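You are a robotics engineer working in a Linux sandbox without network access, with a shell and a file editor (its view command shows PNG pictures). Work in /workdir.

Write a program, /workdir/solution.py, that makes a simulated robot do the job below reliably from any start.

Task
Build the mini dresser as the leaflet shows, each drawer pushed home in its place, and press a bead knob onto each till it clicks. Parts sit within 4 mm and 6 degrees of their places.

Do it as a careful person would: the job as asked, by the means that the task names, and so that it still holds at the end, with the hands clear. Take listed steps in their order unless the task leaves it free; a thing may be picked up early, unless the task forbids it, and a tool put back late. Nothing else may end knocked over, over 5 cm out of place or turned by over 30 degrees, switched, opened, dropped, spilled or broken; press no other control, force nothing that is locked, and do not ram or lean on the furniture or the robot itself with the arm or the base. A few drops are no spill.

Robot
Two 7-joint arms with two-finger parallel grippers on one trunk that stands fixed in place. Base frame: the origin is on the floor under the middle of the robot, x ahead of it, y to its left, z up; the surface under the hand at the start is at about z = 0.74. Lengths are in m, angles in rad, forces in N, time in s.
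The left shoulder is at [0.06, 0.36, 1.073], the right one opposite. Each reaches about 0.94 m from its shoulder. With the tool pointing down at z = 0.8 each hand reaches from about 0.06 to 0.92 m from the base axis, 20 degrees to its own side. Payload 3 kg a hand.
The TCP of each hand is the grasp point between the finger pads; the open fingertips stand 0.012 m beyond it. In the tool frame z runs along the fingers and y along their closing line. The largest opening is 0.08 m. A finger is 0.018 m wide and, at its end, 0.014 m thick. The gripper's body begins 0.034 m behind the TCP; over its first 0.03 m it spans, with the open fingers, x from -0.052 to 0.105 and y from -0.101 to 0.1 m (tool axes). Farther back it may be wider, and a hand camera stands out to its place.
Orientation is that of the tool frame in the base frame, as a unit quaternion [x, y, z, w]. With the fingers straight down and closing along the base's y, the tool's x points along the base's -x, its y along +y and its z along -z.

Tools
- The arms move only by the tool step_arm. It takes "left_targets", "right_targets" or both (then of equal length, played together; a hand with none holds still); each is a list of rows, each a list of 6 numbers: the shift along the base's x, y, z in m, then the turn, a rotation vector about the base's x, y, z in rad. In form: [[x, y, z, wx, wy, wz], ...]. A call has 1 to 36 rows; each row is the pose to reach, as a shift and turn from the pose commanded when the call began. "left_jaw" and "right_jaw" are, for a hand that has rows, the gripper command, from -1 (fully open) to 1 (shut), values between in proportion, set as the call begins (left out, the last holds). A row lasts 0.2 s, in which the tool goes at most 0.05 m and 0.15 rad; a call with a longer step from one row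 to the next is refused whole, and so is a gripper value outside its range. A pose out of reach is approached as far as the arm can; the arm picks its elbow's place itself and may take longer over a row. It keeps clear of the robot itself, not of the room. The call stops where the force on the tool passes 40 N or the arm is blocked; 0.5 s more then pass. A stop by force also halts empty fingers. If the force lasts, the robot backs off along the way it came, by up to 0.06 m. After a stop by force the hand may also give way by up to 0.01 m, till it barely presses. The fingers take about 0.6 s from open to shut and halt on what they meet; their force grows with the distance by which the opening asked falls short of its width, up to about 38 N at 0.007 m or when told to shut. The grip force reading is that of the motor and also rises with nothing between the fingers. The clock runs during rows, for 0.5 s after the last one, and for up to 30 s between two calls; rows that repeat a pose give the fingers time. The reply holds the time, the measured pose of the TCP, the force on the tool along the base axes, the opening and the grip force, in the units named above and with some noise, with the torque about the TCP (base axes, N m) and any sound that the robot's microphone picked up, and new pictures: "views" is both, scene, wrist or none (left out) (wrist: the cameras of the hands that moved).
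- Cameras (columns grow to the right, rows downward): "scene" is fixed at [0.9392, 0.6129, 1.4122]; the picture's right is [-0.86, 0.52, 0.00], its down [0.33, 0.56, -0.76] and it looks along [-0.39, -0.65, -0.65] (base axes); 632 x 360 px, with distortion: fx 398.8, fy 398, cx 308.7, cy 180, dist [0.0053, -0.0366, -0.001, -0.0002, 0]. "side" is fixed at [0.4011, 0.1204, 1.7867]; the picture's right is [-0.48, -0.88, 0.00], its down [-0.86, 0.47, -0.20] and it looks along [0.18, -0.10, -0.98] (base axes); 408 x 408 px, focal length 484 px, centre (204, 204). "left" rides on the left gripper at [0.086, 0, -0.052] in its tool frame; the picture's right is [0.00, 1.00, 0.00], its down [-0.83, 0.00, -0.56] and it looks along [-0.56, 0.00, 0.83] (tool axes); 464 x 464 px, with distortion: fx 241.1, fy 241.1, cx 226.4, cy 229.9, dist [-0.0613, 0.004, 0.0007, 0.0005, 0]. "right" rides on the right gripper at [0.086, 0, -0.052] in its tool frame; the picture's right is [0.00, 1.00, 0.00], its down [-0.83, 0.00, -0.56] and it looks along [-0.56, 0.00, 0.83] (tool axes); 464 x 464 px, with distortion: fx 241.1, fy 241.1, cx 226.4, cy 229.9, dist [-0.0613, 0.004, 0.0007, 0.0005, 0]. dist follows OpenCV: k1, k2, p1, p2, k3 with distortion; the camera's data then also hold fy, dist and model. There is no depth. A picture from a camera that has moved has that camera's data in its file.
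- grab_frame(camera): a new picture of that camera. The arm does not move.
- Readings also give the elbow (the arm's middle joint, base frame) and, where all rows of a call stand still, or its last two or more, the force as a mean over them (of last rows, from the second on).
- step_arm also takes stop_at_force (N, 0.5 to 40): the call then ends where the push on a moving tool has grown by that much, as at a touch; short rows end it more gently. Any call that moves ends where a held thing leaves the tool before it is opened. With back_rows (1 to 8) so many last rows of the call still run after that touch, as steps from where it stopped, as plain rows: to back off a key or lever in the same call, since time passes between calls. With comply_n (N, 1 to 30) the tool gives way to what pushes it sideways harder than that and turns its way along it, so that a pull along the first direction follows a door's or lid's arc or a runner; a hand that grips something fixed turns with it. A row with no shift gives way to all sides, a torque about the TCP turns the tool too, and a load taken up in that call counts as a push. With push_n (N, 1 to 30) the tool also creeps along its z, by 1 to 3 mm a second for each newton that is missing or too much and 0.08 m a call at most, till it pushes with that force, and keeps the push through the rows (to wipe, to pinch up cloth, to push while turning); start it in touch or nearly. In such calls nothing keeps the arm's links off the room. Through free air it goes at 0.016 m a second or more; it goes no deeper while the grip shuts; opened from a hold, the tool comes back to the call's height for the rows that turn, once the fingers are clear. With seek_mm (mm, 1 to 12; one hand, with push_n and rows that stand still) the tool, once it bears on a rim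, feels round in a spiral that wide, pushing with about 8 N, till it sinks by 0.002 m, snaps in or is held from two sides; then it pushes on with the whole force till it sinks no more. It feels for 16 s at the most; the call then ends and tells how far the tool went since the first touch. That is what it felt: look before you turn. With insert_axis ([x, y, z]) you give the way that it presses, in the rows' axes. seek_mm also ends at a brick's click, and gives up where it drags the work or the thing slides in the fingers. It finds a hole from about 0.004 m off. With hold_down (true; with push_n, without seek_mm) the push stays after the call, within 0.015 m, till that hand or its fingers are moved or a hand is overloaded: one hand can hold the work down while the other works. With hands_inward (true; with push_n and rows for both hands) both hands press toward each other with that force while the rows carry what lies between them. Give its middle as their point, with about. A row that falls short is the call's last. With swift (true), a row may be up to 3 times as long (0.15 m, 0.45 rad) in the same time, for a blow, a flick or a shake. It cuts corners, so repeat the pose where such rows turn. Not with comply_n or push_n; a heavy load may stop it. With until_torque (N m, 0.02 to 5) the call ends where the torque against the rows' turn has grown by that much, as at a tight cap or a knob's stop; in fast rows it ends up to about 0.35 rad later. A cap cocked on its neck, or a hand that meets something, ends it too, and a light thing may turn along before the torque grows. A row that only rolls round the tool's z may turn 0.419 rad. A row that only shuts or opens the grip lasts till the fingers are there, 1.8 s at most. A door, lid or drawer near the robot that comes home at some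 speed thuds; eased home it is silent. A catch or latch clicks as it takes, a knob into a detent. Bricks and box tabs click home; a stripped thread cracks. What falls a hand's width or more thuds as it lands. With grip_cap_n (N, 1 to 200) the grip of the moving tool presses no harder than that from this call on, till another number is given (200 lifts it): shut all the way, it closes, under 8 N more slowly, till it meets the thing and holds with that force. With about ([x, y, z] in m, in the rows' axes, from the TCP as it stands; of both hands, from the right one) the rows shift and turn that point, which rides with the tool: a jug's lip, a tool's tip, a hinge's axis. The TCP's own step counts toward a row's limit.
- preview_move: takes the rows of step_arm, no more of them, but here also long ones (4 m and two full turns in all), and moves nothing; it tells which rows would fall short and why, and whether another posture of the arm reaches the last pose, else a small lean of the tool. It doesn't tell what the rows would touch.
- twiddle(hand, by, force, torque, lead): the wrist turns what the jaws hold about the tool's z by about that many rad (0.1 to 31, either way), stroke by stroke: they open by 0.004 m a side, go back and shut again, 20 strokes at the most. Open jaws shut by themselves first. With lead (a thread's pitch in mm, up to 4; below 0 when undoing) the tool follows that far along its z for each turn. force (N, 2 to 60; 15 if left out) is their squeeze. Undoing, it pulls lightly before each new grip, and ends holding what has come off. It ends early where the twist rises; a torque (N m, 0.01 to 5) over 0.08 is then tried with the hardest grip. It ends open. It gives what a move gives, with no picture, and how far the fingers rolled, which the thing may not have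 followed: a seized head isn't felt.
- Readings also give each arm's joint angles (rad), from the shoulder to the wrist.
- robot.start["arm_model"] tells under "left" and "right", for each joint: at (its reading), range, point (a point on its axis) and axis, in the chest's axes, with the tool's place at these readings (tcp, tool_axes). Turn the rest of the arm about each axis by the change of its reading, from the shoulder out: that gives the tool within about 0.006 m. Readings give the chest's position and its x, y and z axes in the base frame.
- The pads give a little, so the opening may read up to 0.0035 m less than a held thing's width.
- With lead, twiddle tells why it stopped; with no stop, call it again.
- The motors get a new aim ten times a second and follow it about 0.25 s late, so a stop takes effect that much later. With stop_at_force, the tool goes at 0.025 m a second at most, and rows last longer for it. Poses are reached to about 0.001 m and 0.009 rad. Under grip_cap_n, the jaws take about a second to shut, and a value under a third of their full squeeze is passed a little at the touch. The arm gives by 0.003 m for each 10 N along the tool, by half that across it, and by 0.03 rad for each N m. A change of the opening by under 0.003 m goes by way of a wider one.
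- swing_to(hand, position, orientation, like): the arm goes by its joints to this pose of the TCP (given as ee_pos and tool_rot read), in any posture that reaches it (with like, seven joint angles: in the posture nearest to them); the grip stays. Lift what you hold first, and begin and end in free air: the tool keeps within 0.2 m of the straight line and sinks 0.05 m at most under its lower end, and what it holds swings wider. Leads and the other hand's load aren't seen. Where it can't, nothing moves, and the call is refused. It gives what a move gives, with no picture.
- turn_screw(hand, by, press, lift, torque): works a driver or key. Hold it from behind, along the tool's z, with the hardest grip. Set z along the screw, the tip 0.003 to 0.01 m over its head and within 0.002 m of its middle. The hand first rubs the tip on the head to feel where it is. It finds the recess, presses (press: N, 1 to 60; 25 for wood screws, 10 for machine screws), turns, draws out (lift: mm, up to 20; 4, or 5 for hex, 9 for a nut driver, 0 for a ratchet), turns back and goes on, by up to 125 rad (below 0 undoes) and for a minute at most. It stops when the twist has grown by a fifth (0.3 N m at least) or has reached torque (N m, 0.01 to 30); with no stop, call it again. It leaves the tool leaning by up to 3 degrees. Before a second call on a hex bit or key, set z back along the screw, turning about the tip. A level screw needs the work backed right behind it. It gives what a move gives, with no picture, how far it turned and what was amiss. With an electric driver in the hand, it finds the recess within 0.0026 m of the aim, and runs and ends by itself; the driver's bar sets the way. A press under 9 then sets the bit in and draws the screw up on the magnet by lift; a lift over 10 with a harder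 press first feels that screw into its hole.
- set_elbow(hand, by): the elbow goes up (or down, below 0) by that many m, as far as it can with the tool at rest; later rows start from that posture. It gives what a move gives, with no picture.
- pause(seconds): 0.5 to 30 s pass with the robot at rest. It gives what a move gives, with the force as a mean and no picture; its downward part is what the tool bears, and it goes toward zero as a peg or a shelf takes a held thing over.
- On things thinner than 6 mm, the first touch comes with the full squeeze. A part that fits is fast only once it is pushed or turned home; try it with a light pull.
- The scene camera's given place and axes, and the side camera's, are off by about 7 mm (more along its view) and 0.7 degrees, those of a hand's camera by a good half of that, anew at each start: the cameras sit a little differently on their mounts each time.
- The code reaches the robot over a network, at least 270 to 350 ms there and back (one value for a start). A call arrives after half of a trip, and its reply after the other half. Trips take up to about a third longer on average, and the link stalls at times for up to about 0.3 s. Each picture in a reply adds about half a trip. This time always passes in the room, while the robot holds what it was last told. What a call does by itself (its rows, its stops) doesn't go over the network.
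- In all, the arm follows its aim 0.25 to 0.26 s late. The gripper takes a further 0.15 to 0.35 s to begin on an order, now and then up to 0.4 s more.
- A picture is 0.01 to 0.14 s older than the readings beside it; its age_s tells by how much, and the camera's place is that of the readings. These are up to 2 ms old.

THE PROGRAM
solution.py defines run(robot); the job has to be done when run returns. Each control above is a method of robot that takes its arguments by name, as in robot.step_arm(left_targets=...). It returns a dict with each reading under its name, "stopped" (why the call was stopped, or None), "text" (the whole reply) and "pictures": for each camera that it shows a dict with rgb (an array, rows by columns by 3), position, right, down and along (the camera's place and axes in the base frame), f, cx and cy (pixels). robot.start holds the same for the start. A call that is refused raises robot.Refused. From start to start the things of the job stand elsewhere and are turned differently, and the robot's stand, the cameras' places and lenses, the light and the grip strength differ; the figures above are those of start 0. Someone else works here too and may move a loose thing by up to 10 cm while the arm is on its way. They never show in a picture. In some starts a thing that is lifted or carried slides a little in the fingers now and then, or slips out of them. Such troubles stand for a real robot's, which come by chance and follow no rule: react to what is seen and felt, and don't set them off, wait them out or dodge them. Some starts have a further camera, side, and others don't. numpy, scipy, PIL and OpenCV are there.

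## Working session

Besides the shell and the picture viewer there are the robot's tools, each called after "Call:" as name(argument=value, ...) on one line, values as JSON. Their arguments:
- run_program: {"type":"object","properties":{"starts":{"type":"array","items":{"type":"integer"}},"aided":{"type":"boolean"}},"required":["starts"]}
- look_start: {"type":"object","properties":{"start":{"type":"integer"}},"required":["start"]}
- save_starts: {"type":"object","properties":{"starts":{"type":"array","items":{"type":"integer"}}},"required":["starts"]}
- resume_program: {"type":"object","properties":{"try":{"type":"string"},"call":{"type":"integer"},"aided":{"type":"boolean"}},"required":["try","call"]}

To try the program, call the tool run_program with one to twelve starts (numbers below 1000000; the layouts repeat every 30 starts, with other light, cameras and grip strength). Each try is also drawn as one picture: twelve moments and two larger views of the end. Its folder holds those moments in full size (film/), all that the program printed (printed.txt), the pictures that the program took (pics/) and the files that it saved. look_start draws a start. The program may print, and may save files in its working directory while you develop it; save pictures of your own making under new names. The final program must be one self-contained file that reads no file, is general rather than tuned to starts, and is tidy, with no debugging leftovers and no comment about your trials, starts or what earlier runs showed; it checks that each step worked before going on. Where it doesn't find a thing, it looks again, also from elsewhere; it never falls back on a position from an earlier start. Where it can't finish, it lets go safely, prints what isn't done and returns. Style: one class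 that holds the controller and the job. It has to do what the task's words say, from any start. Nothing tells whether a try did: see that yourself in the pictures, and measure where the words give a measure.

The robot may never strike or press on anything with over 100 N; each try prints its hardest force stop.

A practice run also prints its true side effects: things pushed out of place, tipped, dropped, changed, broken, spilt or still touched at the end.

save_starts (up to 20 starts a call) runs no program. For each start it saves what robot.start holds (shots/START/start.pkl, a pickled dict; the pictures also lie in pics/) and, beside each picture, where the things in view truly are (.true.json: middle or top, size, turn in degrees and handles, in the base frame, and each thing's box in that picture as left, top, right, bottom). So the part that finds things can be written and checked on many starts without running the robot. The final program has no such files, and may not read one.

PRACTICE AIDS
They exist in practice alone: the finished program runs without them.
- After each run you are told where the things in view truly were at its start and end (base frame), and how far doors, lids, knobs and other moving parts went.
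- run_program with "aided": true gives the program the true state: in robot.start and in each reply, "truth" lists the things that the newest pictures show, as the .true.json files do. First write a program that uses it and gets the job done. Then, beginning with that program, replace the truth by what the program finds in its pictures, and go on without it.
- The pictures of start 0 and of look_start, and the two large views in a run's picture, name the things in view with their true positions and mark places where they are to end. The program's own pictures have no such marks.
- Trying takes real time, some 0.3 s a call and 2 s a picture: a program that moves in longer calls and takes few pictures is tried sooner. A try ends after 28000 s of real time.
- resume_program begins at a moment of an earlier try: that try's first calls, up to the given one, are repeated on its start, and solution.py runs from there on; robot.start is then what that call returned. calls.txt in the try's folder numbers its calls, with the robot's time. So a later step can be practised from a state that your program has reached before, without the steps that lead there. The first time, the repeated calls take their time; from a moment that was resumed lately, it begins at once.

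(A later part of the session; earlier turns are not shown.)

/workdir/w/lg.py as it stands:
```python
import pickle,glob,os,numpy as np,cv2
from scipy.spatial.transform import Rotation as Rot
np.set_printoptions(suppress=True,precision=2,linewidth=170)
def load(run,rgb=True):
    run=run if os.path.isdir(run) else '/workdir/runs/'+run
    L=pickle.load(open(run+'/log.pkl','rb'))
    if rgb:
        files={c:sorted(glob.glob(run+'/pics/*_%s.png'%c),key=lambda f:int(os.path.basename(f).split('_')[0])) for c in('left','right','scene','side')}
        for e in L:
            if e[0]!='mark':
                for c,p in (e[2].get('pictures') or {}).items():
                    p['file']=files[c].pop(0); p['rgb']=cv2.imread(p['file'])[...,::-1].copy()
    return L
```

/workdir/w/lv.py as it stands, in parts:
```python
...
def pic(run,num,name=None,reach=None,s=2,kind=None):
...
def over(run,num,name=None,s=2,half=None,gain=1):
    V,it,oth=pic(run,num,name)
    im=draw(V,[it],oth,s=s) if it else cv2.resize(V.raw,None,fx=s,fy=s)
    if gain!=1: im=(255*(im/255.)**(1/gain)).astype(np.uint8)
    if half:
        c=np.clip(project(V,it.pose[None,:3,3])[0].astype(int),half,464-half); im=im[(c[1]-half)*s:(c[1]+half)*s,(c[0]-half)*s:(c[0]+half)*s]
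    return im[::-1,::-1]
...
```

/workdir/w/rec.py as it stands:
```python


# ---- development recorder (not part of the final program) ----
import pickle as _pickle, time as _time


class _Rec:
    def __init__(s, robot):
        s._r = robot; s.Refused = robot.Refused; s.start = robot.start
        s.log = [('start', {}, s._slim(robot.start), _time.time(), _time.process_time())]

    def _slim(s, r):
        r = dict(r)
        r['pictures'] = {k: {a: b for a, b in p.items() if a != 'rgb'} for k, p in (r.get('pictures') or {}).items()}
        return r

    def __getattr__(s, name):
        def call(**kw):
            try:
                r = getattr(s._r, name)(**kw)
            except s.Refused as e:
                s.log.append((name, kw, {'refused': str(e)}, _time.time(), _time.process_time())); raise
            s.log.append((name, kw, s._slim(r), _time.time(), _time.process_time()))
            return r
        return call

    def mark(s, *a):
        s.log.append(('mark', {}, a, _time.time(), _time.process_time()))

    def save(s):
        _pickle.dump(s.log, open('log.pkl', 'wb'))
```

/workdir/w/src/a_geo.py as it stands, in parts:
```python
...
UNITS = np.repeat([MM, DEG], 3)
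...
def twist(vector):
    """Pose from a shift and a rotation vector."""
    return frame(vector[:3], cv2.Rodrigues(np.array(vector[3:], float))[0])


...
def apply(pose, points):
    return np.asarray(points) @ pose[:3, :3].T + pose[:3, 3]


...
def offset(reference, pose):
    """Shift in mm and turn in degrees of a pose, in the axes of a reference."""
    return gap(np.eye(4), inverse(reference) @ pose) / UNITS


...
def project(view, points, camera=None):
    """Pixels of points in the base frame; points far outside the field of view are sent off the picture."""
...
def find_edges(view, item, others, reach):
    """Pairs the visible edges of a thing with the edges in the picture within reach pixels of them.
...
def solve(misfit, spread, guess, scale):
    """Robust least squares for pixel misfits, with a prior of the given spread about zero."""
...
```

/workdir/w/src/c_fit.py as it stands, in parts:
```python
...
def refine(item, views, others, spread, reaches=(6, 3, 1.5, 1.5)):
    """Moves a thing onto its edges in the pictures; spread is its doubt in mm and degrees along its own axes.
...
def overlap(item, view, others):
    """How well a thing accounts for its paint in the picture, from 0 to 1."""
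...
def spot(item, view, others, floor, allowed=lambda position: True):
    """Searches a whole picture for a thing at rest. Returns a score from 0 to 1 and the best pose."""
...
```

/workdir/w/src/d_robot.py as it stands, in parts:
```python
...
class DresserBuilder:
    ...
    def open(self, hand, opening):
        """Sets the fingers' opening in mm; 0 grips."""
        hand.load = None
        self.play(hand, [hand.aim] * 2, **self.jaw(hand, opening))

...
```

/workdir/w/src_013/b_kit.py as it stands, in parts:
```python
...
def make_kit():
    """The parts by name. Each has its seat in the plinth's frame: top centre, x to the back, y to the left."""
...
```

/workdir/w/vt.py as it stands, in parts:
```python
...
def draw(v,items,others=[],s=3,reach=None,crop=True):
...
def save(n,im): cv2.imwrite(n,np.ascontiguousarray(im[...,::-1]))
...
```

```bash
cd /workdir/w; python lv.py 016_start111 'teal drawer' -f | cut -c1-200; python lv.py 016_start98 'pink drawer' -f | cut -c1-300 | head -20; python lv.py 016_start95 'pink drawer' -f -a| cut -c1-200 | head -70
```

```text
#240 step teal drawer 0
   fit teal drawer 0.70 v[63] at [7.2 -154.7 1.5 0.2 0.9 0.7] err [-0.9 1.4 -1.0]
   fit teal drawer 0.70 v[64] at [-159.5 -0.5 2.3 0.3 -0.8 0.1] err [-0.6 0.6 -0.2]
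   fit plinth 0.58 v[65] seat [0.0 0.0 0.0 0.0 0.0 0.0] err [5.3 -30.6 -29.5]
   fit teal drawer 0.58 v[65] seat [-110.7 -1.1 2.2 -0.3 0.2 0.3] err [-0.8 0.0 -0.4]
   slid teal drawer [0.2 -0.2 -0.0 -0.1 0.4 0.1]
   fit middle panel 0.50 v[65] seat [0.3 -0.8 0.2 0.3 -0.4 -0.1] err [-1.4 -0.4 0.6]
   fit right panel 0.54 v[65] seat [0.5 -0.2 -0.4 -0.0 -0.1 0.1] err [-1.7 0.7 0.1]
   sway teal drawer [-0.7 -0.3]
   enter teal drawer [-23.2 -1.2 1.6 0.1 -0.2 -0.2] [-0.2 -0.9 -0.4]
   home teal drawer 0 [-7.0 -0.7 0.4] [1.5 1.1 0.5] 3.10
   home teal drawer 0.70 [-7.5 0.5 0.3] [-0.4 0.0 1.9] 3.10
   home teal drawer -0.70 [-5.8 -0.5 0.4] [0.4 -0.6 0.3] 3.10
   home teal drawer 0 [-4.4 -0.2 0.6] [1.1 0.3 0.3] 3.10
   home teal drawer 0 [-4.6 0.0 0.7] [0.1 -0.7 0.1] 3.10
   home teal drawer 0 [-3.5 0.6 0.5] [-1.0 0.0 0.5] 3.10
   home teal drawer 1.40 [-8.2 1.8 0.4] [0.5 -0.8 0.6] 3.10
   home teal drawer -1.40 [-7.1 -1.9 0.4] [-1.0 1.1 3.8] 3.10
   fit plinth 0.49 v[66] seat [0.0 0.0 0.0 0.0 0.0 0.0] err [5.8 -30.4 -29.5]
   fit teal drawer 0.07 v[66] seat [0.1 -0.1 0.0 -0.0 0.1 -0.3] err [7.8 2.2 0.5]
   setback teal drawer the teal drawer is not seen in its place
#292 step teal drawer 1
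   fit plinth 0.44 v[67] seat [0.0 0.0 0.0 0.0 0.0 0.0] err [5.6 -30.6 -29.5]
   fit middle panel 0.81 v[67] seat [0.1 -0.5 0.2 0.5 -0.4 -0.1] err [-1.3 -0.1 0.6]
   fit right panel 0.51 v[67] seat [0.4 -0.6 -0.4 0.4 -0.1 0.2] err [-0.9 0.3 0.1]
   sway teal drawer [-0.2 -0.6]
   home teal drawer 0 [-6.8 -0.9 1.8] [-0.2 -0.3 1.1] 3.20
   home teal drawer 0.70 [-6.2 -1.2 1.8] [0.1 0.3 2.4] 3.20
   home teal drawer -0.70 [-7.0 -1.7 1.6] [-0.6 1.6 3.1] 3.20
   home teal drawer 0 [-7.6 -1.6 1.6] [-0.7 1.9 3.6] 3.20
   home teal drawer 1.40 [-9.0 -1.3 1.4] [-0.9 -0.5 2.6] 3.20
   home teal drawer -1.40 [-7.4 -3.0 1.7] [0.6 0.9 2.6] 3.20
   fit plinth 0.54 v[68] seat [0.0 0.0 0.0 0.0 0.0 0.0] err [6.7 -31.1 -29.5]
   fit teal drawer 0.33 v[68] seat [-1.2 -0.5 -0.0 0.1 -0.1 0.4] err [4.4 2.1 0.4]
#173 step pink drawer 0
   fit pink drawer 0.77 v[56] at [-116.4 -245.6 2.5 0.0 0.8 0.0] err [0.2 -0.7 0.2]
   fit pink drawer 0.00 v[57] at [-160.0 0.1 2.6 0.2 -0.1 -0.3] err [-9.0 87.1 0.3]
   spot pink drawer 0.79 v[57] at [-151.8 -87.4 2.8 0.0 0.0 38.8] err [-1.1 -0.2 0.6]
   setback pink drawer the pink drawer lies where it cannot be gripped
#190 step pink drawer 1
   fit pink drawer 0.77 v[58] at [-151.4 -88.5 2.9 -0.6 0.8 38.0] err [-0.6 -1.3 0.6]
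   fit pink drawer 0.71 v[59] at [-159.8 2.3 2.9 -0.1 -0.1 0.2] err [-0.8 0.3 0.6]
   fit plinth 0.68 v[60] seat [0.0 0.0 0.0 0.0 0.0 0.0] err [4.3 0.4 -51.3]
   fit pink drawer 0.56 v[60] seat [-112.1 -1.4 4.1 0.2 0.3 -0.0] err [-1.6 -0.3 0.8]
   slid pink drawer [-0.6 -0.1 -0.1 0.2 0.1 -0.4]
   fit middle panel 0.36 v[60] seat [0.1 -1.0 0.7 -0.1 -0.4 -0.0] err [-0.7 -0.5 1.4]
   fit left panel 0.38 v[60] seat [-0.0 0.2 -0.1 0.0 -0.1 -0.0] err [-0.1 0.2 0.6]
   sway pink drawer [-1.0 0.3]
   enter pink drawer [-21.4 -0.5 1.5 -0.1 -0.0 -0.2] [0.1 0.5 -0.6]
   home pink drawer 0 [-2.6 0.3 -0.6] [0.2 -0.3 -0.2] 3.50
   home pink drawer 0 [-0.6 0.4 0.1] [-1.2 0.5 -0.5] 3.50
   fit plinth 0.58 v[61] seat [0.0 0.0 0.0 0.0 0.0 0.0] err [4.7 -30.5 -29.3]
   fit pink drawer 0.54 v[61] seat [-0.4 0.4 -0.2 -0.0 -0.6 -0.5] err [-1.8 0.1 0.5]
#175 step pink drawer 0
  #177 348s r r4 [-116.7 -243.0 72.9 -0.3 -13.9 -0.3] F [0.1 -0.1 -1.0] w76.1  
   fit pink drawer 0.54 v[56] at [-117.2 -244.4 3.1 -0.2 1.3 -0.3] err [-0.3 -0.3 -1.1]
  #180 351s r r1 [-116.4 -242.5 53.3 -0.4 -15.1 -0.4] F [0.1 0.1 0.0] w76.1  
  #181 354s r r10 [-116.2 -244.5 6.6 -0.4 -14.9 -0.4] F [0.1 0.6 -0.8] w76.1  
  #182 356s r r2 [-116.1 -244.8 6.6 -0.4 -15.2 -0.0] F [-1.1 -0.8 0.9] w51.5  
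  #183 358s r r2 [-116.6 -244.8 20.9 -0.4 -15.2 -0.0] F [1.0 0.5 -0.9] w51.5  
  #184 362s r r14 [-159.0 0.8 27.9 -0.2 -14.0 0.0] F [-0.2 0.1 -0.4] w51.5  
  #185 364s r r6 [-158.6 -0.8 11.7 -0.2 -14.1 0.0] F [0.5 -0.5 0.0] w51.5  
  #186 366s r r5 [-158.6 -0.3 7.2 -0.2 -14.1 0.0] F [-0.3 0.2 0.1] w51.5 stopped in row 5 (right hand): TOUCH 
  #187 367s r r2 [-158.7 -0.3 7.2 -0.2 -14.1 0.0] F [-0.2 -0.1 0.7] w75.7  
  #188 369s r r4 [-158.4 -0.3 57.8 -0.3 -14.1 0.1] F [0.3 0.5 0.2] w75.7  
  #189 372s r r12 [-39.5 -299.8 191.7 0.1 -0.1 -0.2] F [-0.5 0.1 -0.3] w75.7  
  #191 376s l r12 [-194.3 -1.7 72.3 -180.6 39.8 -0.1] F [-0.6 -0.6 -0.5] w79.6  
   fit pink drawer 0.80 v[57] at [-158.4 -0.3 2.7 0.5 -0.0 0.2] err [-0.1 -0.3 -1.5]
  #194 379s l r1 [-193.2 -0.4 51.6 -179.7 40.2 0.7] F [0.5 0.1 0.1] w79.6  
  #195 382s l r10 [-193.9 -0.1 6.0 -179.8 40.2 0.6] F [0.9 -0.3 -0.8] w79.6  
  #196 384s l r2 [-193.6 0.1 6.0 -179.8 40.2 0.6] F [0.8 0.0 -0.5] w53.5  
  #197 385s l r2 [-193.6 0.3 20.8 -179.8 40.1 0.6] F [0.5 0.1 0.0] w53.5  
  #198 387s l r2 [-154.5 29.0 26.6 -180.0 39.9 -0.3] F [0.3 0.9 -0.2] w53.6  
   fit plinth 0.67 v[58] seat [0.0 0.0 0.0 0.0 0.0 0.0] err [5.0 1.2 -53.2]
   fit pink drawer 0.66 v[58] seat [-119.5 -1.1 -17.6 -0.0 0.4 -0.2] err [1.0 0.0 -0.8]
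   slid pink drawer [-7.6 -0.2 -19.8 0.2 0.4 0.2]
   setback pink drawer the pink drawer has slid in the fingers
  #200 389s l r2 [-186.8 0.3 47.2 -180.4 40.5 0.0] F [-0.1 -0.5 -0.9] w53.3  
  #201 391s l r6 [-186.3 0.2 30.9 -180.4 40.4 -0.1] F [0.1 -0.5 0.1] w53.3  
  #202 393s l r5 [-186.5 1.1 26.4 -180.4 40.4 -0.1] F [-0.7 0.4 0.2] w53.3 stopped in row 5 (left hand): TOUCH 
  #203 395s l r2 [-186.4 1.1 26.4 -180.4 40.4 -0.1] F [-0.1 -0.2 -0.1] w79.8  
  #204 397s l r4 [-186.5 1.6 77.0 -180.4 40.4 -0.1] F [0.3 1.2 -0.3] w79.8  
#204 step pink drawer 1
  #205 400s l r11 [-39.8 290.1 130.8 -152.4 36.9 17.5] F [0.8 1.2 0.0] w79.8  
  #207 404s r r12 [-157.7 1.4 74.1 0.1 -13.9 0.2] F [0.4 0.3 -0.4] w75.7  
   fit pink drawer 0.65 v[59] at [-160.0 0.7 3.1 0.1 0.9 -0.3] err [-0.7 0.2 -1.1]
  #210 406s r r1 [-159.1 1.0 53.5 -0.2 -14.8 0.1] F [-0.5 -0.1 -0.3] w75.7  
  #211 410s r r10 [-159.4 0.8 7.6 -0.2 -14.8 0.1] F [-0.2 0.1 -0.2] w75.7  
  #212 412s r r2 [-159.3 0.9 7.9 -0.2 -14.8 0.1] F [-1.3 -0.5 -0.9] w51.7  
  #213 413s r r2 [-160.1 1.5 21.5 -0.2 -14.8 0.1] F [-0.2 -0.5 -0.1] w51.7  
  #214 414s r r1 [-159.1 -0.1 29.8 -0.3 -14.1 -0.0] F [-0.5 0.3 0.1] w51.7  
  #215 416s r r6 [-159.6 0.9 13.2 -0.3 -14.1 -0.0] F [0.1 0.5 -0.4] w51.7  
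  #216 418s r r5 [-159.5 0.6 8.3 0.3 -14.3 -0.2] F [-0.5 0.3 -0.4] w51.7 stopped in row 5 (right hand): TOUCH 
  #217 420s r r2 [-159.5 0.6 8.3 0.2 -14.1 -0.2] F [0.1 0.0 0.2] w75.6  
  #218 422s r r4 [-159.4 -0.9 58.6 0.2 -14.1 -0.2] F [0.4 0.3 0.1] w75.6  
  #219 425s r r12 [-39.5 -299.3 189.7 0.1 -0.3 0.1] F [0.6 0.3 0.3] w75.6  
  #221 429s l r12 [-194.5 0.0 73.9 -179.7 40.0 0.1] F [0.3 0.0 -0.7] w79.8  
   fit pink drawer 0.82 v[60] at [-159.0 0.5 2.5 0.2 0.2 0.5] err [0.4 -0.0 -1.6]
  #224 431s l r1 [-194.0 -0.2 52.4 -179.6 40.1 0.6] F [-0.2 0.4 0.7] w79.8  
  #225 434s l r10 [-193.5 0.2 6.0 -179.5 40.1 0.8] F [0.1 -0.5 -0.1] w79.8  
  #226 437s l r2 [-193.6 0.2 6.1 -179.5 40.1 0.8] F [-0.2 0.3 -0.3] w53.6  
  #227 438s l r2 [-193.8 0.1 21.2 -179.5 40.0 0.7] F [0.5 -0.7 -0.3] w53.6  
  #228 439s l r2 [-151.8 30.0 27.1 -179.7 40.0 0.1] F [0.0 -0.4 0.3] w53.6  
   fit plinth 0.69 v[61] seat [0.0 0.0 0.0 0.0 0.0 0.0] err [4.6 1.2 -53.2]
   fit pink drawer 0.56 v[61] seat [-111.5 -0.3 3.2 -0.3 1.6 0.4] err [-0.3 0.0 -1.0]
   slid pink drawer [-0.4 -0.3 0.0 -0.2 1.6 0.2]
   fit middle panel 0.17 v[61] seat [-0.3 -0.8 0.2 0.7 -0.1 0.0] err [-0.6 0.4 -0.9]
   fit left panel 0.28 v[61] seat [0.8 -0.6 -0.0 0.8 -0.1 0.3] err [-1.1 0.1 -1.2]
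   sway pink drawer [0.2 0.4]
  #230 442s l r3 [-136.8 31.0 25.8 -180.1 41.9 0.0] F [-0.1 -0.4 0.0] w53.6  
  #231 447s l r19 [-63.4 30.5 24.9 -180.2 41.8 -0.0] F [-0.1 0.3 -0.9] w53.6  
   enter pink drawer [-23.4 0.2 2.1 -0.2 -0.2 -0.0] [-0.1 0.3 -0.9]
  #232 449s l r2 [-63.5 30.6 24.9 -180.3 41.8 -0.1] F [0.1 0.5 0.4] w68.5  
  #233 450s l r3 [-92.7 30.7 25.2 -180.2 41.8 -0.0] F [0.1 -0.1 -0.1] w68.5  
  #234 452s l r1 [-92.5 30.2 24.0 -180.3 39.9 -0.3] F [-0.4 0.2 0.4] w16.3  
  #235 454s l r7 [-67.6 30.1 24.5 -180.1 39.9 -0.1] F [0.4 0.1 0.3] w16.3  
  #236 456s l r2 [-67.7 30.0 24.4 -180.3 39.9 -0.3] F [-0.5 0.4 -0.4] w3.5  
  #237 457s l r1 [-66.6 30.8 24.2 -180.3 39.9 -0.3] F [-0.5 0.9 0.2] w3.5  
  #238 460s l r11 [-59.3 30.2 24.3 -180.3 39.9 -0.3] F [0.2 -0.1 0.0] w3.5  
   home pink drawer 0 [-1.5 -0.0 0.3] [0.2 -0.1 0.0] 3.50
  #239 462s l r2 [-58.7 30.4 24.4 -180.3 39.9 -0.3] F [0.2 -0.2 0.3] w14.5  
  #240 464s l r4 [-87.7 29.5 24.4 -180.3 39.9 -0.3] F [-0.2 -0.2 0.3] w14.5  
  #241 465s l r3 [-149.4 30.6 26.6 -180.1 39.9 -0.1] F [0.2 -0.6 0.1] w14.5  
```

```bash
cd /workdir/w; python lv.py 016_start111 'teal drawer' -a | cut -c1-200 | sed -n 18,100p; python - <<'EOF'
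from lv import *
ims=[over('016_start111',n,'teal drawer',s=3,half=110,gain=1.3) for n in (66,68)]
cv2.imwrite('a.png',np.hstack(ims)[...,::-1])
EOF
```

```text
  #263 481s l r1 [-194.0 -1.1 6.0 -179.7 41.1 0.3] F [-0.3 0.1 -0.5] w80.0  
  #264 484s l r2 [-194.5 -1.4 6.1 -179.9 41.1 0.3] F [0.7 0.6 0.3] w53.3  
  #265 485s l r2 [-193.5 -0.6 20.0 -179.9 41.1 0.3] F [-0.2 0.1 0.0] w53.3  
  #266 486s l r2 [-153.1 -31.2 27.7 -180.3 40.1 -0.5] F [0.1 0.4 -0.5] w53.3  
   slid teal drawer [0.2 -0.2 -0.0 -0.1 0.4 0.1]
   sway teal drawer [-0.7 -0.3]
  #268 489s l r3 [-137.3 -31.9 25.9 -180.4 40.6 -0.1] F [-0.1 1.3 -0.4] w53.3  
  #269 493s l r19 [-65.1 -31.5 26.9 -180.4 40.6 -0.1] F [-0.2 -0.9 -0.4] w53.3  
   enter teal drawer [-23.2 -1.2 1.6 0.1 -0.2 -0.2] [-0.2 -0.9 -0.4]
  #270 495s l r2 [-65.1 -31.5 26.8 -180.4 40.6 -0.1] F [0.0 0.4 -0.3] w68.7  
  #271 496s l r3 [-93.2 -31.5 26.6 -180.4 40.7 -0.2] F [0.0 0.1 0.2] w68.7  
  #272 498s l r1 [-93.0 -31.3 24.5 -180.0 39.7 -0.1] F [-0.6 -0.7 0.0] w16.0  
  #273 500s l r7 [-67.6 -31.5 25.3 -180.0 39.7 -0.1] F [0.5 -0.2 0.7] w16.0  
  #274 502s l r2 [-67.6 -31.5 25.3 -180.0 39.7 -0.1] F [0.5 0.9 -0.4] w3.1  
  #275 503s l r1 [-66.7 -32.0 25.2 -180.0 39.7 -0.1] F [-0.1 -0.4 0.4] w3.1  
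  #276 504s l r11 [-66.0 -32.0 25.1 -180.0 39.7 -0.1] F [1.5 1.1 0.5] w3.1 stopped in row 2 (left hand): TOUCH 
   home teal drawer 0 [-7.0 -0.7 0.4] [1.5 1.1 0.5] 3.10
  #277 505s l r1 [-67.3 -30.6 25.1 -180.0 39.7 -0.1] F [-1.0 -0.3 0.7] w3.1  
  #278 507s l r11 [-66.6 -30.8 25.0 -180.0 39.8 -0.1] F [-0.4 0.0 1.9] w3.1 stopped in row 2 (left hand): TOUCH 
   home teal drawer 0.70 [-7.5 0.5 0.3] [-0.4 0.0 1.9] 3.10
  #279 508s l r2 [-66.6 -30.8 25.0 -180.0 39.8 -0.1] F [0.5 0.3 2.8] w3.1  
  #280 510s l r11 [-64.8 -31.7 25.1 -180.0 39.8 -0.1] F [0.4 -0.6 0.3] w3.1 stopped in row 7 (left hand): TOUCH 
   home teal drawer -0.70 [-5.8 -0.5 0.4] [0.4 -0.6 0.3] 3.10
  #281 512s l r2 [-67.1 -31.2 25.2 -180.0 39.7 -0.1] F [-0.8 0.5 0.0] w3.1  
  #282 514s l r11 [-63.5 -31.4 25.3 -180.0 39.7 -0.1] F [1.1 0.3 0.3] w3.1 stopped in row 7 (left hand): TOUCH 
   home teal drawer 0 [-4.4 -0.2 0.6] [1.1 0.3 0.3] 3.10
  #283 515s l r6 [-63.7 -31.2 25.4 -180.0 39.7 -0.1] F [0.1 -0.7 0.1] w3.1 stopped in row 4 (left hand): TOUCH 
   home teal drawer 0 [-4.6 0.0 0.7] [0.1 -0.7 0.1] 3.10
  #284 517s l r6 [-62.6 -30.6 25.2 -180.0 39.7 -0.1] F [-1.0 0.0 0.5] w3.1 stopped in row 2 (left hand): TOUCH 
   home teal drawer 0 [-3.5 0.6 0.5] [-1.0 0.0 0.5] 3.10
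  #285 518s l r4 [-67.2 -29.6 25.0 -180.0 40.1 -0.1] F [1.8 -0.3 2.6] w3.1  
  #286 520s l r11 [-67.3 -29.5 25.1 -180.0 39.9 -0.1] F [0.5 -0.8 0.6] w3.1 stopped in row 4 (left hand): TOUCH 
   home teal drawer 1.40 [-8.2 1.8 0.4] [0.5 -0.8 0.6] 3.10
  #287 522s l r3 [-66.7 -32.3 24.8 -179.6 40.0 0.3] F [-0.4 3.1 2.8] w3.1  
  #288 523s l r11 [-66.1 -33.2 25.1 -180.0 40.0 -0.1] F [-1.0 1.1 3.8] w3.1 stopped in row 5 (left hand): TOUCH 
   home teal drawer -1.40 [-7.1 -1.9 0.4] [-1.0 1.1 3.8] 3.10
  #289 525s l r2 [-66.1 -33.4 24.1 -180.0 40.0 -0.1] F [0.1 0.6 -0.4] w14.5  
  #290 526s l r3 [-96.7 -31.9 24.1 -179.9 40.1 -0.0] F [-0.3 0.7 -0.2] w14.5  
  #291 528s l r2 [-148.3 -33.5 25.4 -179.9 40.1 -0.0] F [0.6 -0.1 -0.1] w14.5  
   fit teal drawer 0.07 v[66] seat [0.1 -0.1 0.0 -0.0 0.1 -0.3] err [7.8 2.2 0.5]
   setback teal drawer the teal drawer is not seen in its place
#292 step teal drawer 1
  #293 530s l r1 [-150.4 -29.4 27.3 -180.4 39.8 -0.3] F [0.3 0.0 -0.5] w14.5  
   sway teal drawer [-0.2 -0.6]
  #295 533s l r2 [-94.0 -30.4 25.8 -180.1 39.8 0.0] F [-0.3 0.4 -0.6] w16.1  
  #296 535s l r7 [-69.7 -26.9 25.7 -180.1 39.8 0.0] F [0.8 0.2 0.4] w16.1  
  #297 537s l r2 [-69.0 -27.5 26.1 -180.2 39.8 -0.0] F [1.2 1.1 1.2] w3.2  
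  #298 539s l r4 [-65.5 -31.7 26.1 -180.1 39.9 0.0] F [-0.9 1.1 3.6] w3.2  
  #299 540s l r11 [-65.6 -31.5 26.1 -180.1 39.9 0.0] F [-0.2 -0.3 1.1] w3.2 stopped in row 5 (left hand): TOUCH 
   home teal drawer 0 [-6.8 -0.9 1.8] [-0.2 -0.3 1.1] 3.20
  #300 542s l r2 [-65.4 -31.5 26.1 -180.1 40.0 0.0] F [-0.4 0.1 2.5] w3.2  
  #301 543s l r11 [-65.0 -31.8 26.1 -180.0 40.0 0.1] F [0.1 0.3 2.4] w3.2 stopped in row 3 (left hand): TOUCH 
   home teal drawer 0.70 [-6.2 -1.2 1.8] [0.1 0.3 2.4] 3.20
  #302 544s l r2 [-65.9 -32.4 25.8 -179.8 40.2 0.3] F [1.0 2.2 4.1] w3.2  
  #303 546s l r11 [-65.8 -32.3 25.9 -180.1 40.0 0.0] F [-0.6 1.6 3.1] w3.2 stopped in row 3 (left hand): TOUCH 
   home teal drawer -0.70 [-7.0 -1.7 1.6] [-0.6 1.6 3.1] 3.20
  #304 547s l r1 [-66.3 -32.1 25.9 -180.1 40.1 0.0] F [1.0 -0.2 3.2] w3.2  
  #305 548s l r11 [-66.4 -32.2 25.9 -180.1 40.0 0.0] F [-0.7 1.9 3.6] w3.2 stopped in row 3 (left hand): TOUCH 
   home teal drawer 0 [-7.6 -1.6 1.6] [-0.7 1.9 3.6] 3.20
  #306 550s l r2 [-67.5 -31.7 25.7 -180.1 40.1 0.0] F [1.5 -1.4 3.6] w3.2  
  #307 551s l r11 [-67.8 -31.9 25.7 -180.1 40.0 0.0] F [-0.9 -0.5 2.6] w3.2 stopped in row 1 (left hand): TOUCH 
   home teal drawer 1.40 [-9.0 -1.3 1.4] [-0.9 -0.5 2.6] 3.20
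  #308 552s l r3 [-66.4 -33.6 26.0 -179.9 40.0 0.2] F [-1.0 2.6 3.5] w3.2  
  #309 554s l r11 [-66.2 -33.6 26.0 -180.0 40.1 0.1] F [0.6 0.9 2.6] w3.2 stopped in row 2 (left hand): TOUCH 
   home teal drawer -1.40 [-7.4 -3.0 1.7] [0.6 0.9 2.6] 3.20
  #310 555s l r2 [-66.6 -34.7 23.9 -180.0 40.0 0.1] F [-0.2 -0.8 0.5] w14.1  
  #311 557s l r4 [-96.5 -33.5 25.2 -180.0 40.1 0.1] F [-0.3 -0.3 0.7] w14.1  
  #312 558s l r2 [-150.2 -32.3 26.5 -180.0 40.2 -0.0] F [-0.8 0.4 -0.1] w14.1  
   fit teal drawer 0.33 v[68] seat [-1.2 -0.5 -0.0 0.1 -0.1 0.4] err [4.4 2.1 0.4]
```

View /workdir/w/a.png

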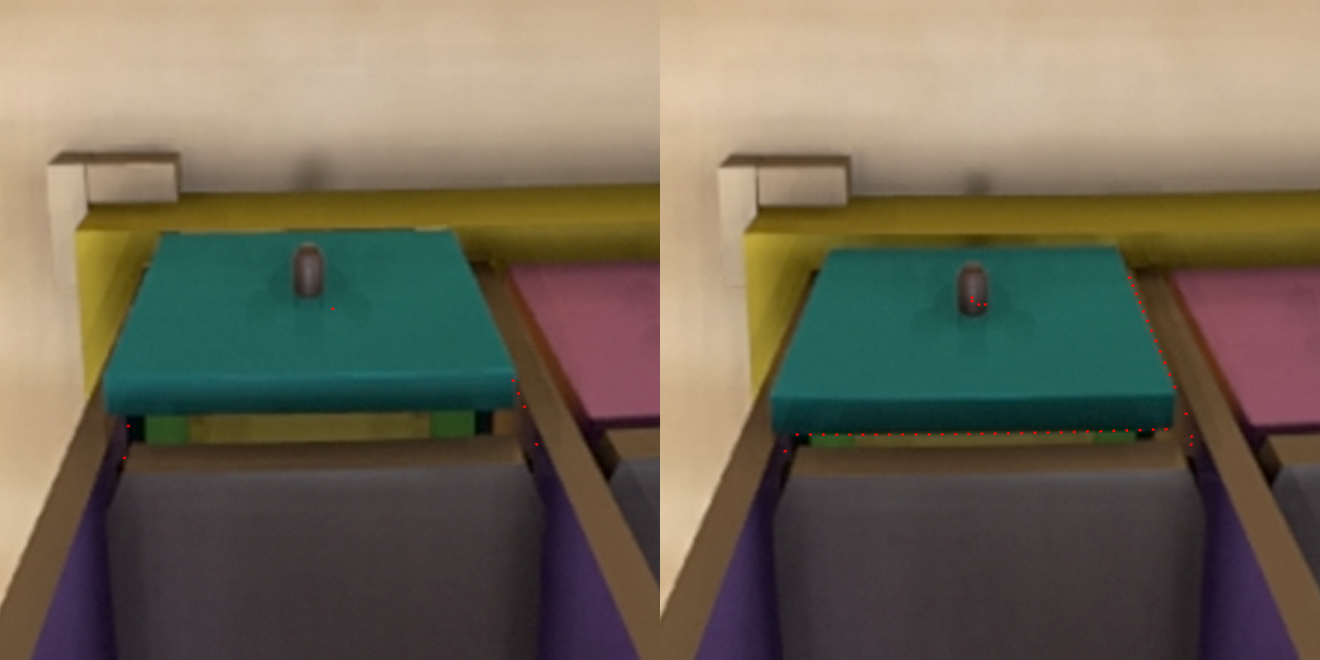

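```bash
cd /workdir/w; python - <<'EOF'
from vt import *
import pickle
np.set_printoptions(suppress=True,precision=1,linewidth=200,formatter={'float':lambda x:'%5.1f'%x})
for f in sorted(glob.glob('/workdir/runs/0*/log.pkl')):
    L=pickle.load(open(f,'rb')); out=[]; step='';n=-1; grips=0; W={}
    for e in L:
        if e[0]=='mark':
            a=e[2]
            if a[0]=='step': step=a[1]
            if a[0]=='slid' and (np.abs(a[2][:3]).max()>3 or np.abs(a[2][3:]).max()>3): out.append('slid %s #%d %s'%(a[1],n,np.array(a[2])))
        elif isinstance(e[2],dict):
            n+=1
            t=e[2].get('text','')
            if e[0]=='step_arm' and (e[1].get('left_jaw',0)>0.99 or e[1].get('right_jaw',0)>0.99): grips+=1
            if 'left the tool' in t: out.append('DROP %s #%d grip %d t=%.0f %s'%(step,n,grips,e[2].get('time_s',0),'L' if 'left_targets' in e[1] else 'R'))
            if 'thud' in t: out.append('thud #%d'%n)
    print(f.split('/')[3],n,grips,out)
EOF
```

```text
003_start0 14 0 []
004_start0 33 0 []
006_start0 14 0 []
007_start0 14 0 []
008_start0 14 0 []
009_start0 17 0 []
010_start0 4 0 []
011_start0 45 0 []
011_start1 45 0 []
011_start2 45 0 []
011_start3 45 0 []
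011_start4 45 0 []
011_start6 45 0 []
012_start32 58 0 []
012_start33 58 0 []
012_start35 58 0 []
012_start37 58 0 []
012_start40 58 0 []
012_start43 58 0 []
012_start46 58 0 []
012_start49 58 0 []
012_start51 58 0 []
012_start52 58 0 []
012_start56 58 0 []
012_start57 58 0 []
013_start60 275 13 ['slid right panel #62 [ -3.6   0.0   1.0  -0.1   1.4   0.1]', 'slid left panel #101 [ -3.0  -0.0 -11.5  -0.1   2.1   0.1]', 'slid left shelf #140 [  0.7  -0.0  -2.9   0.6   4.7  -0.4]', 'DROP teal drawer #215 grip 10 t=416 L']
013_start62 43 1 []
013_start63 459 27 []
013_start65 15 0 []
013_start73 510 28 ['slid pink drawer #211 [  0.7  -0.1  -0.3   0.1   3.9  -0.2]', 'slid orange drawer #285 [  0.3  -0.1   0.3   0.4   3.0  -0.1]', 'slid blue drawer #321 [  0.0  -0.0   0.1  -0.1   3.2   0.1]', 'slid orange knob #461 [  0.9  -0.1   2.2  -0.1   5.0   0.1]']
013_start81 124 1 []
016_start103 630 34 ['slid right panel #78 [ -3.7  -0.1   2.3  -0.1   1.1   0.0]']
016_start109 209 7 ['DROP top #159 grip 7 t=282 L']
016_start111 548 29 ['DROP top #152 grip 7 t=273 L']
016_start92 542 28 []
016_start95 513 29 ['slid right panel #54 [ -4.3   1.6 -14.2   1.5   0.3  -0.1]', 'slid right panel #59 [ -4.2   0.8 -16.0   0.4   0.2  -0.0]', 'slid pink drawer #199 [ -7.6  -0.2 -19.8   0.2   0.4   0.2]']
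016_start98 502 28 []
```

```bash
cd /workdir/w; python - <<'EOF'
from vt import *
import pickle
np.set_printoptions(suppress=True,precision=1,linewidth=200,formatter={'float':lambda x:'%6.1f'%x})
for f in sorted(glob.glob('/workdir/runs/01[36]*/log.pkl')):
    L=pickle.load(open(f,'rb')); out=[]; tr=None
    for e in L:
        if e[0]=='mark':
            a=e[2]
            if a[0]=='cal': out.append((a[3][:3,3]*1e3,a[4]))
        elif isinstance(e[2],dict) and tr is None:
            for t in e[2].get('truth') or []:
                if 'plinth' in t['name']: tr=t
    print(f.split('/')[3],[(str(o[0]),round(o[1],2)) for o in out],tr and (np.array(tr['centre'])*1e3,np.array(tr['size'])*1e3))
EOF
cat ../shots/0/*left.true.json 2>/dev/null | head -c 1200; ls ../shots/0 ../shots/0/pics | head -20
```

```text
013_start60 [('[ 685.3   -5.2  766.0]', np.float64(0.93)), ('[ 684.6   -4.9  764.5]', np.float64(0.94))] (array([ 685.0,   -5.0,  757.0]), array([ 152.0,  106.0,   18.0]))
013_start62 [('[ 534.6   44.8  765.2]', np.float64(0.94)), ('[ 534.5   44.9  765.2]', np.float64(0.94))] (array([ 535.0,   45.0,  757.0]), array([ 152.0,  106.0,   18.0]))
013_start63 [('[ 734.7   45.2  764.3]', np.float64(0.95)), ('[ 734.9   45.0  764.4]', np.float64(0.91))] (array([ 735.0,   45.0,  757.0]), array([ 152.0,  106.0,   18.0]))
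013_start65 [('[ 534.6   94.5  764.9]', np.float64(0.92))] (array([ 535.0,   95.0,  757.0]), array([ 152.0,  106.0,   18.0]))
013_start73 [('[ 584.5  -55.0  764.4]', np.float64(0.94)), ('[ 584.6  -54.9  765.2]', np.float64(0.89))] (array([ 585.0,  -55.0,  757.0]), array([ 152.0,  106.0,   18.0]))
013_start81 [('[ 734.6  -54.4  764.6]', np.float64(0.93)), ('[ 734.8  -54.8  765.4]', np.float64(0.91))] (array([ 735.0,  -55.0,  757.0]), array([ 152.0,  106.0,   18.0]))
016_start103 [('[ 584.9  -55.4  764.4]', np.float64(0.96)), ('[ 585.0  -55.2  765.4]', np.float64(0.96))] (array([ 585.0,  -55.0,  757.0]), array([ 152.0,  106.0,   18.0]))
016_start109 [('[ 535.1   44.2  764.5]', np.float64(0.93)), ('[ 534.9   44.7  764.8]', np.float64(0.95))] (array([ 535.0,   45.0,  757.0]), array([ 152.0,  106.0,   18.0]))
016_start111 [('[ 734.5  -54.6  765.2]', np.float64(0.95)), ('[ 734.9  -54.7  766.5]', np.float64(0.93))] (array([ 735.0,  -55.0,  757.0]), array([ 152.0,  106.0,   18.0]))
016_start92 [('[ 535.2   44.5  764.1]', np.float64(0.94)), ('[ 535.2   45.2  764.2]', np.float64(0.95))] (array([ 535.0,   45.0,  757.0]), array([ 152.0,  106.0,   18.0]))
016_start95 [('[ 534.4   94.9  764.6]', np.float64(0.93)), ('[ 534.8   95.1  764.8]', np.float64(0.95))] (array([ 535.0,   95.0,  757.0]), array([ 152.0,  106.0,   18.0]))
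016_start98 [('[ 734.6   94.6  766.3]', np.float64(0.93)), ('[ 734.6   94.7  766.7]', np.float64(0.94))] (array([ 735.0,   95.0,  757.0]), array([ 152.0,  106.0,   18.0]))
../shots/0:
pics
start.pkl

../shots/0/pics:
000_left.json
000_left.png
000_left.true.json
000_right.json
000_right.png
000_right.true.json
000_scene.json
000_scene.png
000_scene.true.json
000_side.json
000_side.png
000_side.true.json
```

```bash
cd /workdir/w; cat vt.py; cat build.py; cat > t14.py <<'EOF'
from lv import *
import sys
np.set_printoptions(suppress=True,precision=1,linewidth=200,formatter={'float':lambda x:'%5.1f'%x})
def cal(views,plinth,zs):
    spread = np.r_[(4, 4, 7, 0.8, 0.8, 0.8) * UNITS, (20, 20, zs, 0, 0, 5) * UNITS]
    prior, guess = plinth.pose, np.zeros(12)
    for reach in 16, 8, 4, 2, 1.5:
        found = [find_edges(view, plinth, [], reach) for view in views]
        def misfit(change):
            mount, pose = twist(change[:6]), prior @ twist(change[6:])
            return np.concatenate([((project(view, apply(pose, local), view.given @ mount) - pixels) * normals).sum(1) for view, (local, pixels, normals, _) in zip(views, found)])
        guess = solve(misfit, spread, guess, max(0.3, reach / 5))
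        plinth.pose = prior @ twist(guess[6:])
        for view in views: view.camera = view.given @ twist(guess[:6])
    m=misfit(guess)
    return twist(guess[:6]), np.median(np.abs(m))
for run in sorted(glob.glob('/workdir/runs/016_*')):
    run=os.path.basename(run); L=load(run,False)
    a=[e[2] for e in L if e[0]=='mark' and e[2][0]=='cal'][1]
    views=[pic(run,n)[0] for n in a[5]]; M=[]
    for zs in 2,0:
        P=make_kit()['plinth']; P.pose=a[3].copy(); P.pose[2,3]=0.766
        for v in views: v.camera=v.given
        m,r=cal(views,P,zs); M.append(m); print(run,zs,offset(np.eye(4),m),'%.3f'%r,P.pose[:3,3]*1e3)
    # free single-view fits
    truth=None; E=[[],[]]
    for e in L:
        if e[0]!='mark':
            if e[2].get('pictures'): truth=e[2].get('truth')
        elif e[2][0]=='view': hand=e[2][2]
        elif e[2][0]=='fit' and len(e[2][5])==1 and hand=='left' and e[2][4]>0.5 and 'drawer' in e[2][1]:
            a=e[2]; V,it,oth=pic(run,a[5][0],a[1])
            for k in 0,1:
                V.camera=V.given@M[k]; it.pose=a[3]; refine(it,[V],oth,np.array((3,3,3,1,1,1)))
                c=apply(it.pose,(it.corners.min(0)+it.corners.max(0))/2); t=min(truth,key=lambda t:np.linalg.norm(t['centre']-c)); E[k].append((c-t['centre'])*1e3)
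    if E[0]: print('   drawers',len(E[0]),np.median(E[0],0),np.median(E[1],0))
EOF
python t14.py
```

```text
from lg import *
for _f in('a_geo','b_kit','c_fit'): exec(compile(open('/workdir/w/src/%s.py'%_f).read(),_f,'exec'))
def views(run):
    L=load(run); out=[]; tag='start'; O=None; last=None
    for e in L:
        if e[0]=='mark':
            if e[2][0]=='tag': tag=e[2][1]
            if e[2][0]=='O': O=e[2][1]
            continue
        if 'time_s' in e[2]: last=e[2]
        for c,p in (e[2].get('pictures') or {}).items():
            v=develop(p); v.hand=c; v.tag=tag; v.truth=e[2].get('truth'); v.raw=p['rgb']; v.last=last; v.file=p['file']; out.append(v)
    return out,O
def draw(v,items,others=[],s=3,reach=None,crop=True):
    im=cv2.resize(v.raw,None,fx=s,fy=s,interpolation=cv2.INTER_CUBIC); allp=[]
    for it in items:
        loc,px,n,cnt=find_edges(v,it,[o for o in others+items if o is not it],reach or 1.5)
        if not len(loc): continue
        q=project(v,apply(it.pose,loc)); allp.append(q)
        for a,b in zip(q,px):
            cv2.circle(im,tuple(((a+.5)*s*16-8).astype(int)),12,(255,0,0),-1,cv2.LINE_AA,4)
            if reach: cv2.circle(im,tuple(((b+.5)*s*16-8).astype(int)),12,(0,255,255),-1,cv2.LINE_AA,4)
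    return im
def ortho(v,o,a,b,ra,rb,res=0.2):
    A,B=np.meshgrid(np.arange(ra[0],ra[1],res),np.arange(rb[0],rb[1],res))
    uv=project(v,(np.array(o)+MM*(A[...,None]*np.array(a)+B[...,None]*np.array(b))).reshape(-1,3)).reshape(*A.shape,2).astype(np.float32)
    im=cv2.remap(v.raw,uv,None,cv2.INTER_CUBIC)
    for t in np.arange(np.ceil(ra[0]/10)*10,ra[1],10):
        u=int(round((t-ra[0])/res)); im[::5,u:u+1]=255; cv2.putText(im,'%d'%t,(u+1,10),0,0.35,(255,0,0),1)
    for t in np.arange(np.ceil(rb[0]/10)*10,rb[1],10):
        u=int(round((t-rb[0])/res)); im[u:u+1,::5]=255; cv2.putText(im,'%d'%t,(1,u-1),0,0.35,(255,0,0),1)
    return im
def save(n,im): cv2.imwrite(n,np.ascontiguousarray(im[...,::-1]))
def calib(vv,pl,others=[],sp=None):
    spread=np.r_[[4*MM]*3,[0.8*DEG]*3,20*MM,20*MM,2*MM,0,0,5*DEG] if sp is None else sp
    x=np.zeros(12); P0=pl.pose.copy()
    for reach in(16,8,4,2,1.5):
        pl.pose=P0@twist(x[6:])
        for v in vv: v.camera=v.given@twist(x[:6])
        E=[find_edges(v,pl,others,reach) for v in vv]
        def mis(x):
            P=P0@twist(x[6:]); C=twist(x[:6])
            return np.concatenate([((project(v,apply(P,e[0]),v.given@C)-e[1])*e[2]).sum(1) for v,e in zip(vv,E)])
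        x=solve(mis,spread,x,max(0.3,reach/5))
    pl.pose=P0@twist(x[6:]); r=mis(x)
    return x,r,E
def cviews(n):
    vs,O=views('012_start%s'%n); cors=pickle.load(open('/workdir/w/cors.pkl','rb'))
    vs=[v for v in vs if v.hand in('left','right')]
    for v in vs: v.camera=v.given@cors[str(n),v.hand][0]
    return vs,O,cors[str(n),'left'][1]

def truekit(O,P,vs):
    K=make_kit(); K['plinth'].pose=P; o=frame(O+[0,0,.748])
    for n,a in{'back panel':at(-65,190,57,90),'right panel':at(25,140,57),'middle panel':at(25,190,57),'left panel':at(25,240,57),'right shelf':at(-110,335,11.5),'left shelf':at(15,335,11.5),
        'pink drawer':at(-117,-245,21),'teal drawer':at(8,-155,21),'orange drawer':at(-117,-155,21),'blue drawer':at(8,-245,21),
        'pink knob':at(-153.5,-335,8.1),'teal knob':at(-93.5,-335,8.1),'orange knob':at(-33.5,-335,8.1),'blue knob':at(26.5,-335,8.1)}.items(): K[n].pose=o@a
    t=[t for v in vs for t in v.truth or [] if t['name']=='dresser top'][0]
    K['top'].pose=at(t['centre'][0]*1e3,t['centre'][1]*1e3,754,t['yaw']+90)
    for v in vs:
        h=copy(hand_shape(round(1e3*v.last[v.hand+'_gripper_width']))); h.pose=v.given@inverse(MOUNT); v.blind=[h]
    return K
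import sys,re
src=''.join(open('/workdir/w/src/%s.py'%f).read() for f in('a_geo','b_kit','c_fit','d_robot'))
if 'final' in sys.argv:
    src='\n'.join(l for l in src.split('\n') if not l.endswith('#DBG')); src=re.sub(r'\n{4,}','\n\n\n',src)
else: src+=open('/workdir/w/rec.py').read()
compile(src,'solution.py','exec'); open('/workdir/solution.py','w').write(src); print(src.count('\n'),'lines')
016_start103 2 [ -2.6   1.2 -15.2   0.0   0.5  -0.0] 0.216 [585.0 -55.2 765.5]
016_start103 0 [ -2.5   1.6 -15.6   0.1   0.5  -0.1] 0.216 [585.0 -55.2 766.0]
   drawers 15 [ -0.2  -0.2  -0.8] [ -0.6  -0.2  -0.4]
016_start109 2 [ -2.8   3.7  -4.2  -0.0  -0.5  -0.2] 0.181 [534.9  44.7 764.8]
016_start109 0 [ -2.8   4.8  -5.2   0.1  -0.5  -0.3] 0.173 [534.9  44.7 766.0]
016_start111 2 [  0.8  -3.4  -6.2  -0.3  -0.3   0.3] 0.197 [734.9 -54.7 766.5]
016_start111 0 [  0.8  -4.0  -5.7  -0.3  -0.3   0.3] 0.209 [734.9 -54.6 766.0]
   drawers 12 [ -0.7   0.2  -0.1] [ -0.3   0.1  -0.4]
016_start92 2 [ -0.6   3.4   2.7   0.2   0.3   0.2] 0.209 [535.2  45.2 764.3]
016_start92 0 [ -0.5   4.8   1.2   0.4   0.3   0.1] 0.227 [535.2  45.2 766.0]
   drawers 15 [  0.4  -0.2  -1.9] [ -0.9  -0.3  -0.5]
016_start95 2 [  1.0   3.0   0.3  -0.6   0.0   0.1] 0.203 [534.8  95.1 764.9]
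016_start95 0 [  1.0   4.0  -0.7  -0.5   0.0  -0.0] 0.213 [534.8  95.1 766.0]
   drawers 18 [ -0.1  -0.3  -1.6] [ -0.8  -0.2  -0.7]
016_start98 2 [ -0.5  -1.3   0.6   0.1   0.3   0.1] 0.211 [734.6  94.7 766.7]
016_start98 0 [ -0.5  -1.8   1.2   0.1   0.3   0.1] 0.225 [734.6  94.8 766.0]
   drawers 16 [ -1.1   0.1   0.4] [ -0.5   0.1  -0.1]
```

```bash
cd /workdir/w; cat > t15.py <<'EOF'
from lv import *
np.set_printoptions(suppress=True,precision=1,linewidth=200,formatter={'float':lambda x:'%5.1f'%x})
def go(run,nums):
  L=load(run,False); ims=[]
  for n in nums:
    V,it,oth=pic(run,n,'top')
    if it is None: continue
    oth=[o for o in oth if o.name!='top']
    sc,pose=spot(it,V,oth,0.7468)
    if pose is None: print(n,'none'); continue
    it.pose=pose; s=refine(it,[V],oth,np.array((5,5,8,6,6,3)),(8,5,2.5,1.5,1.5))*overlap(it,V,oth)
    print(run,n,'%.2f'%sc,offset(np.eye(4),pose)[:3],'-> %.2f'%s,it.pose[:3,3]*1e3,it.pose[:3,2]*57.3)
    ims.append(draw(V,[it],oth,s=1)[::-1,::-1])
  return ims
ims=go('016_start109',(49,50,51,52,54,55,56,58)); go('016_start111',(47,48,49))
save('a.png',np.vstack([np.hstack(ims[:3]),np.hstack(ims[3:6])]))
EOF
python t15.py
```

```text
016_start109 49 0.79 [372.2 234.8 751.7] -> 0.79 [372.2 234.9 751.7] [  0.1   0.2  57.3]
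016_start109 50 0.65 [411.9 126.7 753.6] -> 0.89 [412.3 126.6 758.1] [ -6.7   0.3  56.9]
016_start109 51 0.27 [414.3 127.4 754.0] -> 0.66 [412.6 127.3 758.0] [ -6.9  -0.1  56.9]
016_start109 55 0.52 [412.1 125.4 754.4] -> 0.85 [412.8 126.9 758.0] [ -6.6  -0.2  56.9]
016_start109 56 0.27 [413.2 126.3 755.7] -> 0.68 [412.7 127.2 758.0] [ -6.9   0.0  56.9]
016_start109 58 0.38 [414.2 126.9 753.5] -> 0.67 [412.3 126.8 757.8] [ -7.1  -0.1  56.9]
016_start111 47 0.78 [551.3 151.2 753.3] -> 0.78 [551.3 151.3 753.2] [ -0.1   0.1  57.3]
016_start111 48 0.68 [551.1 149.9 753.3] -> 0.68 [551.2 149.8 753.1] [ -0.3  -0.0  57.3]
016_start111 49 0.81 [551.2 150.1 752.9] -> 0.80 [551.2 150.1 752.9] [ -0.1   0.0  57.3]
```

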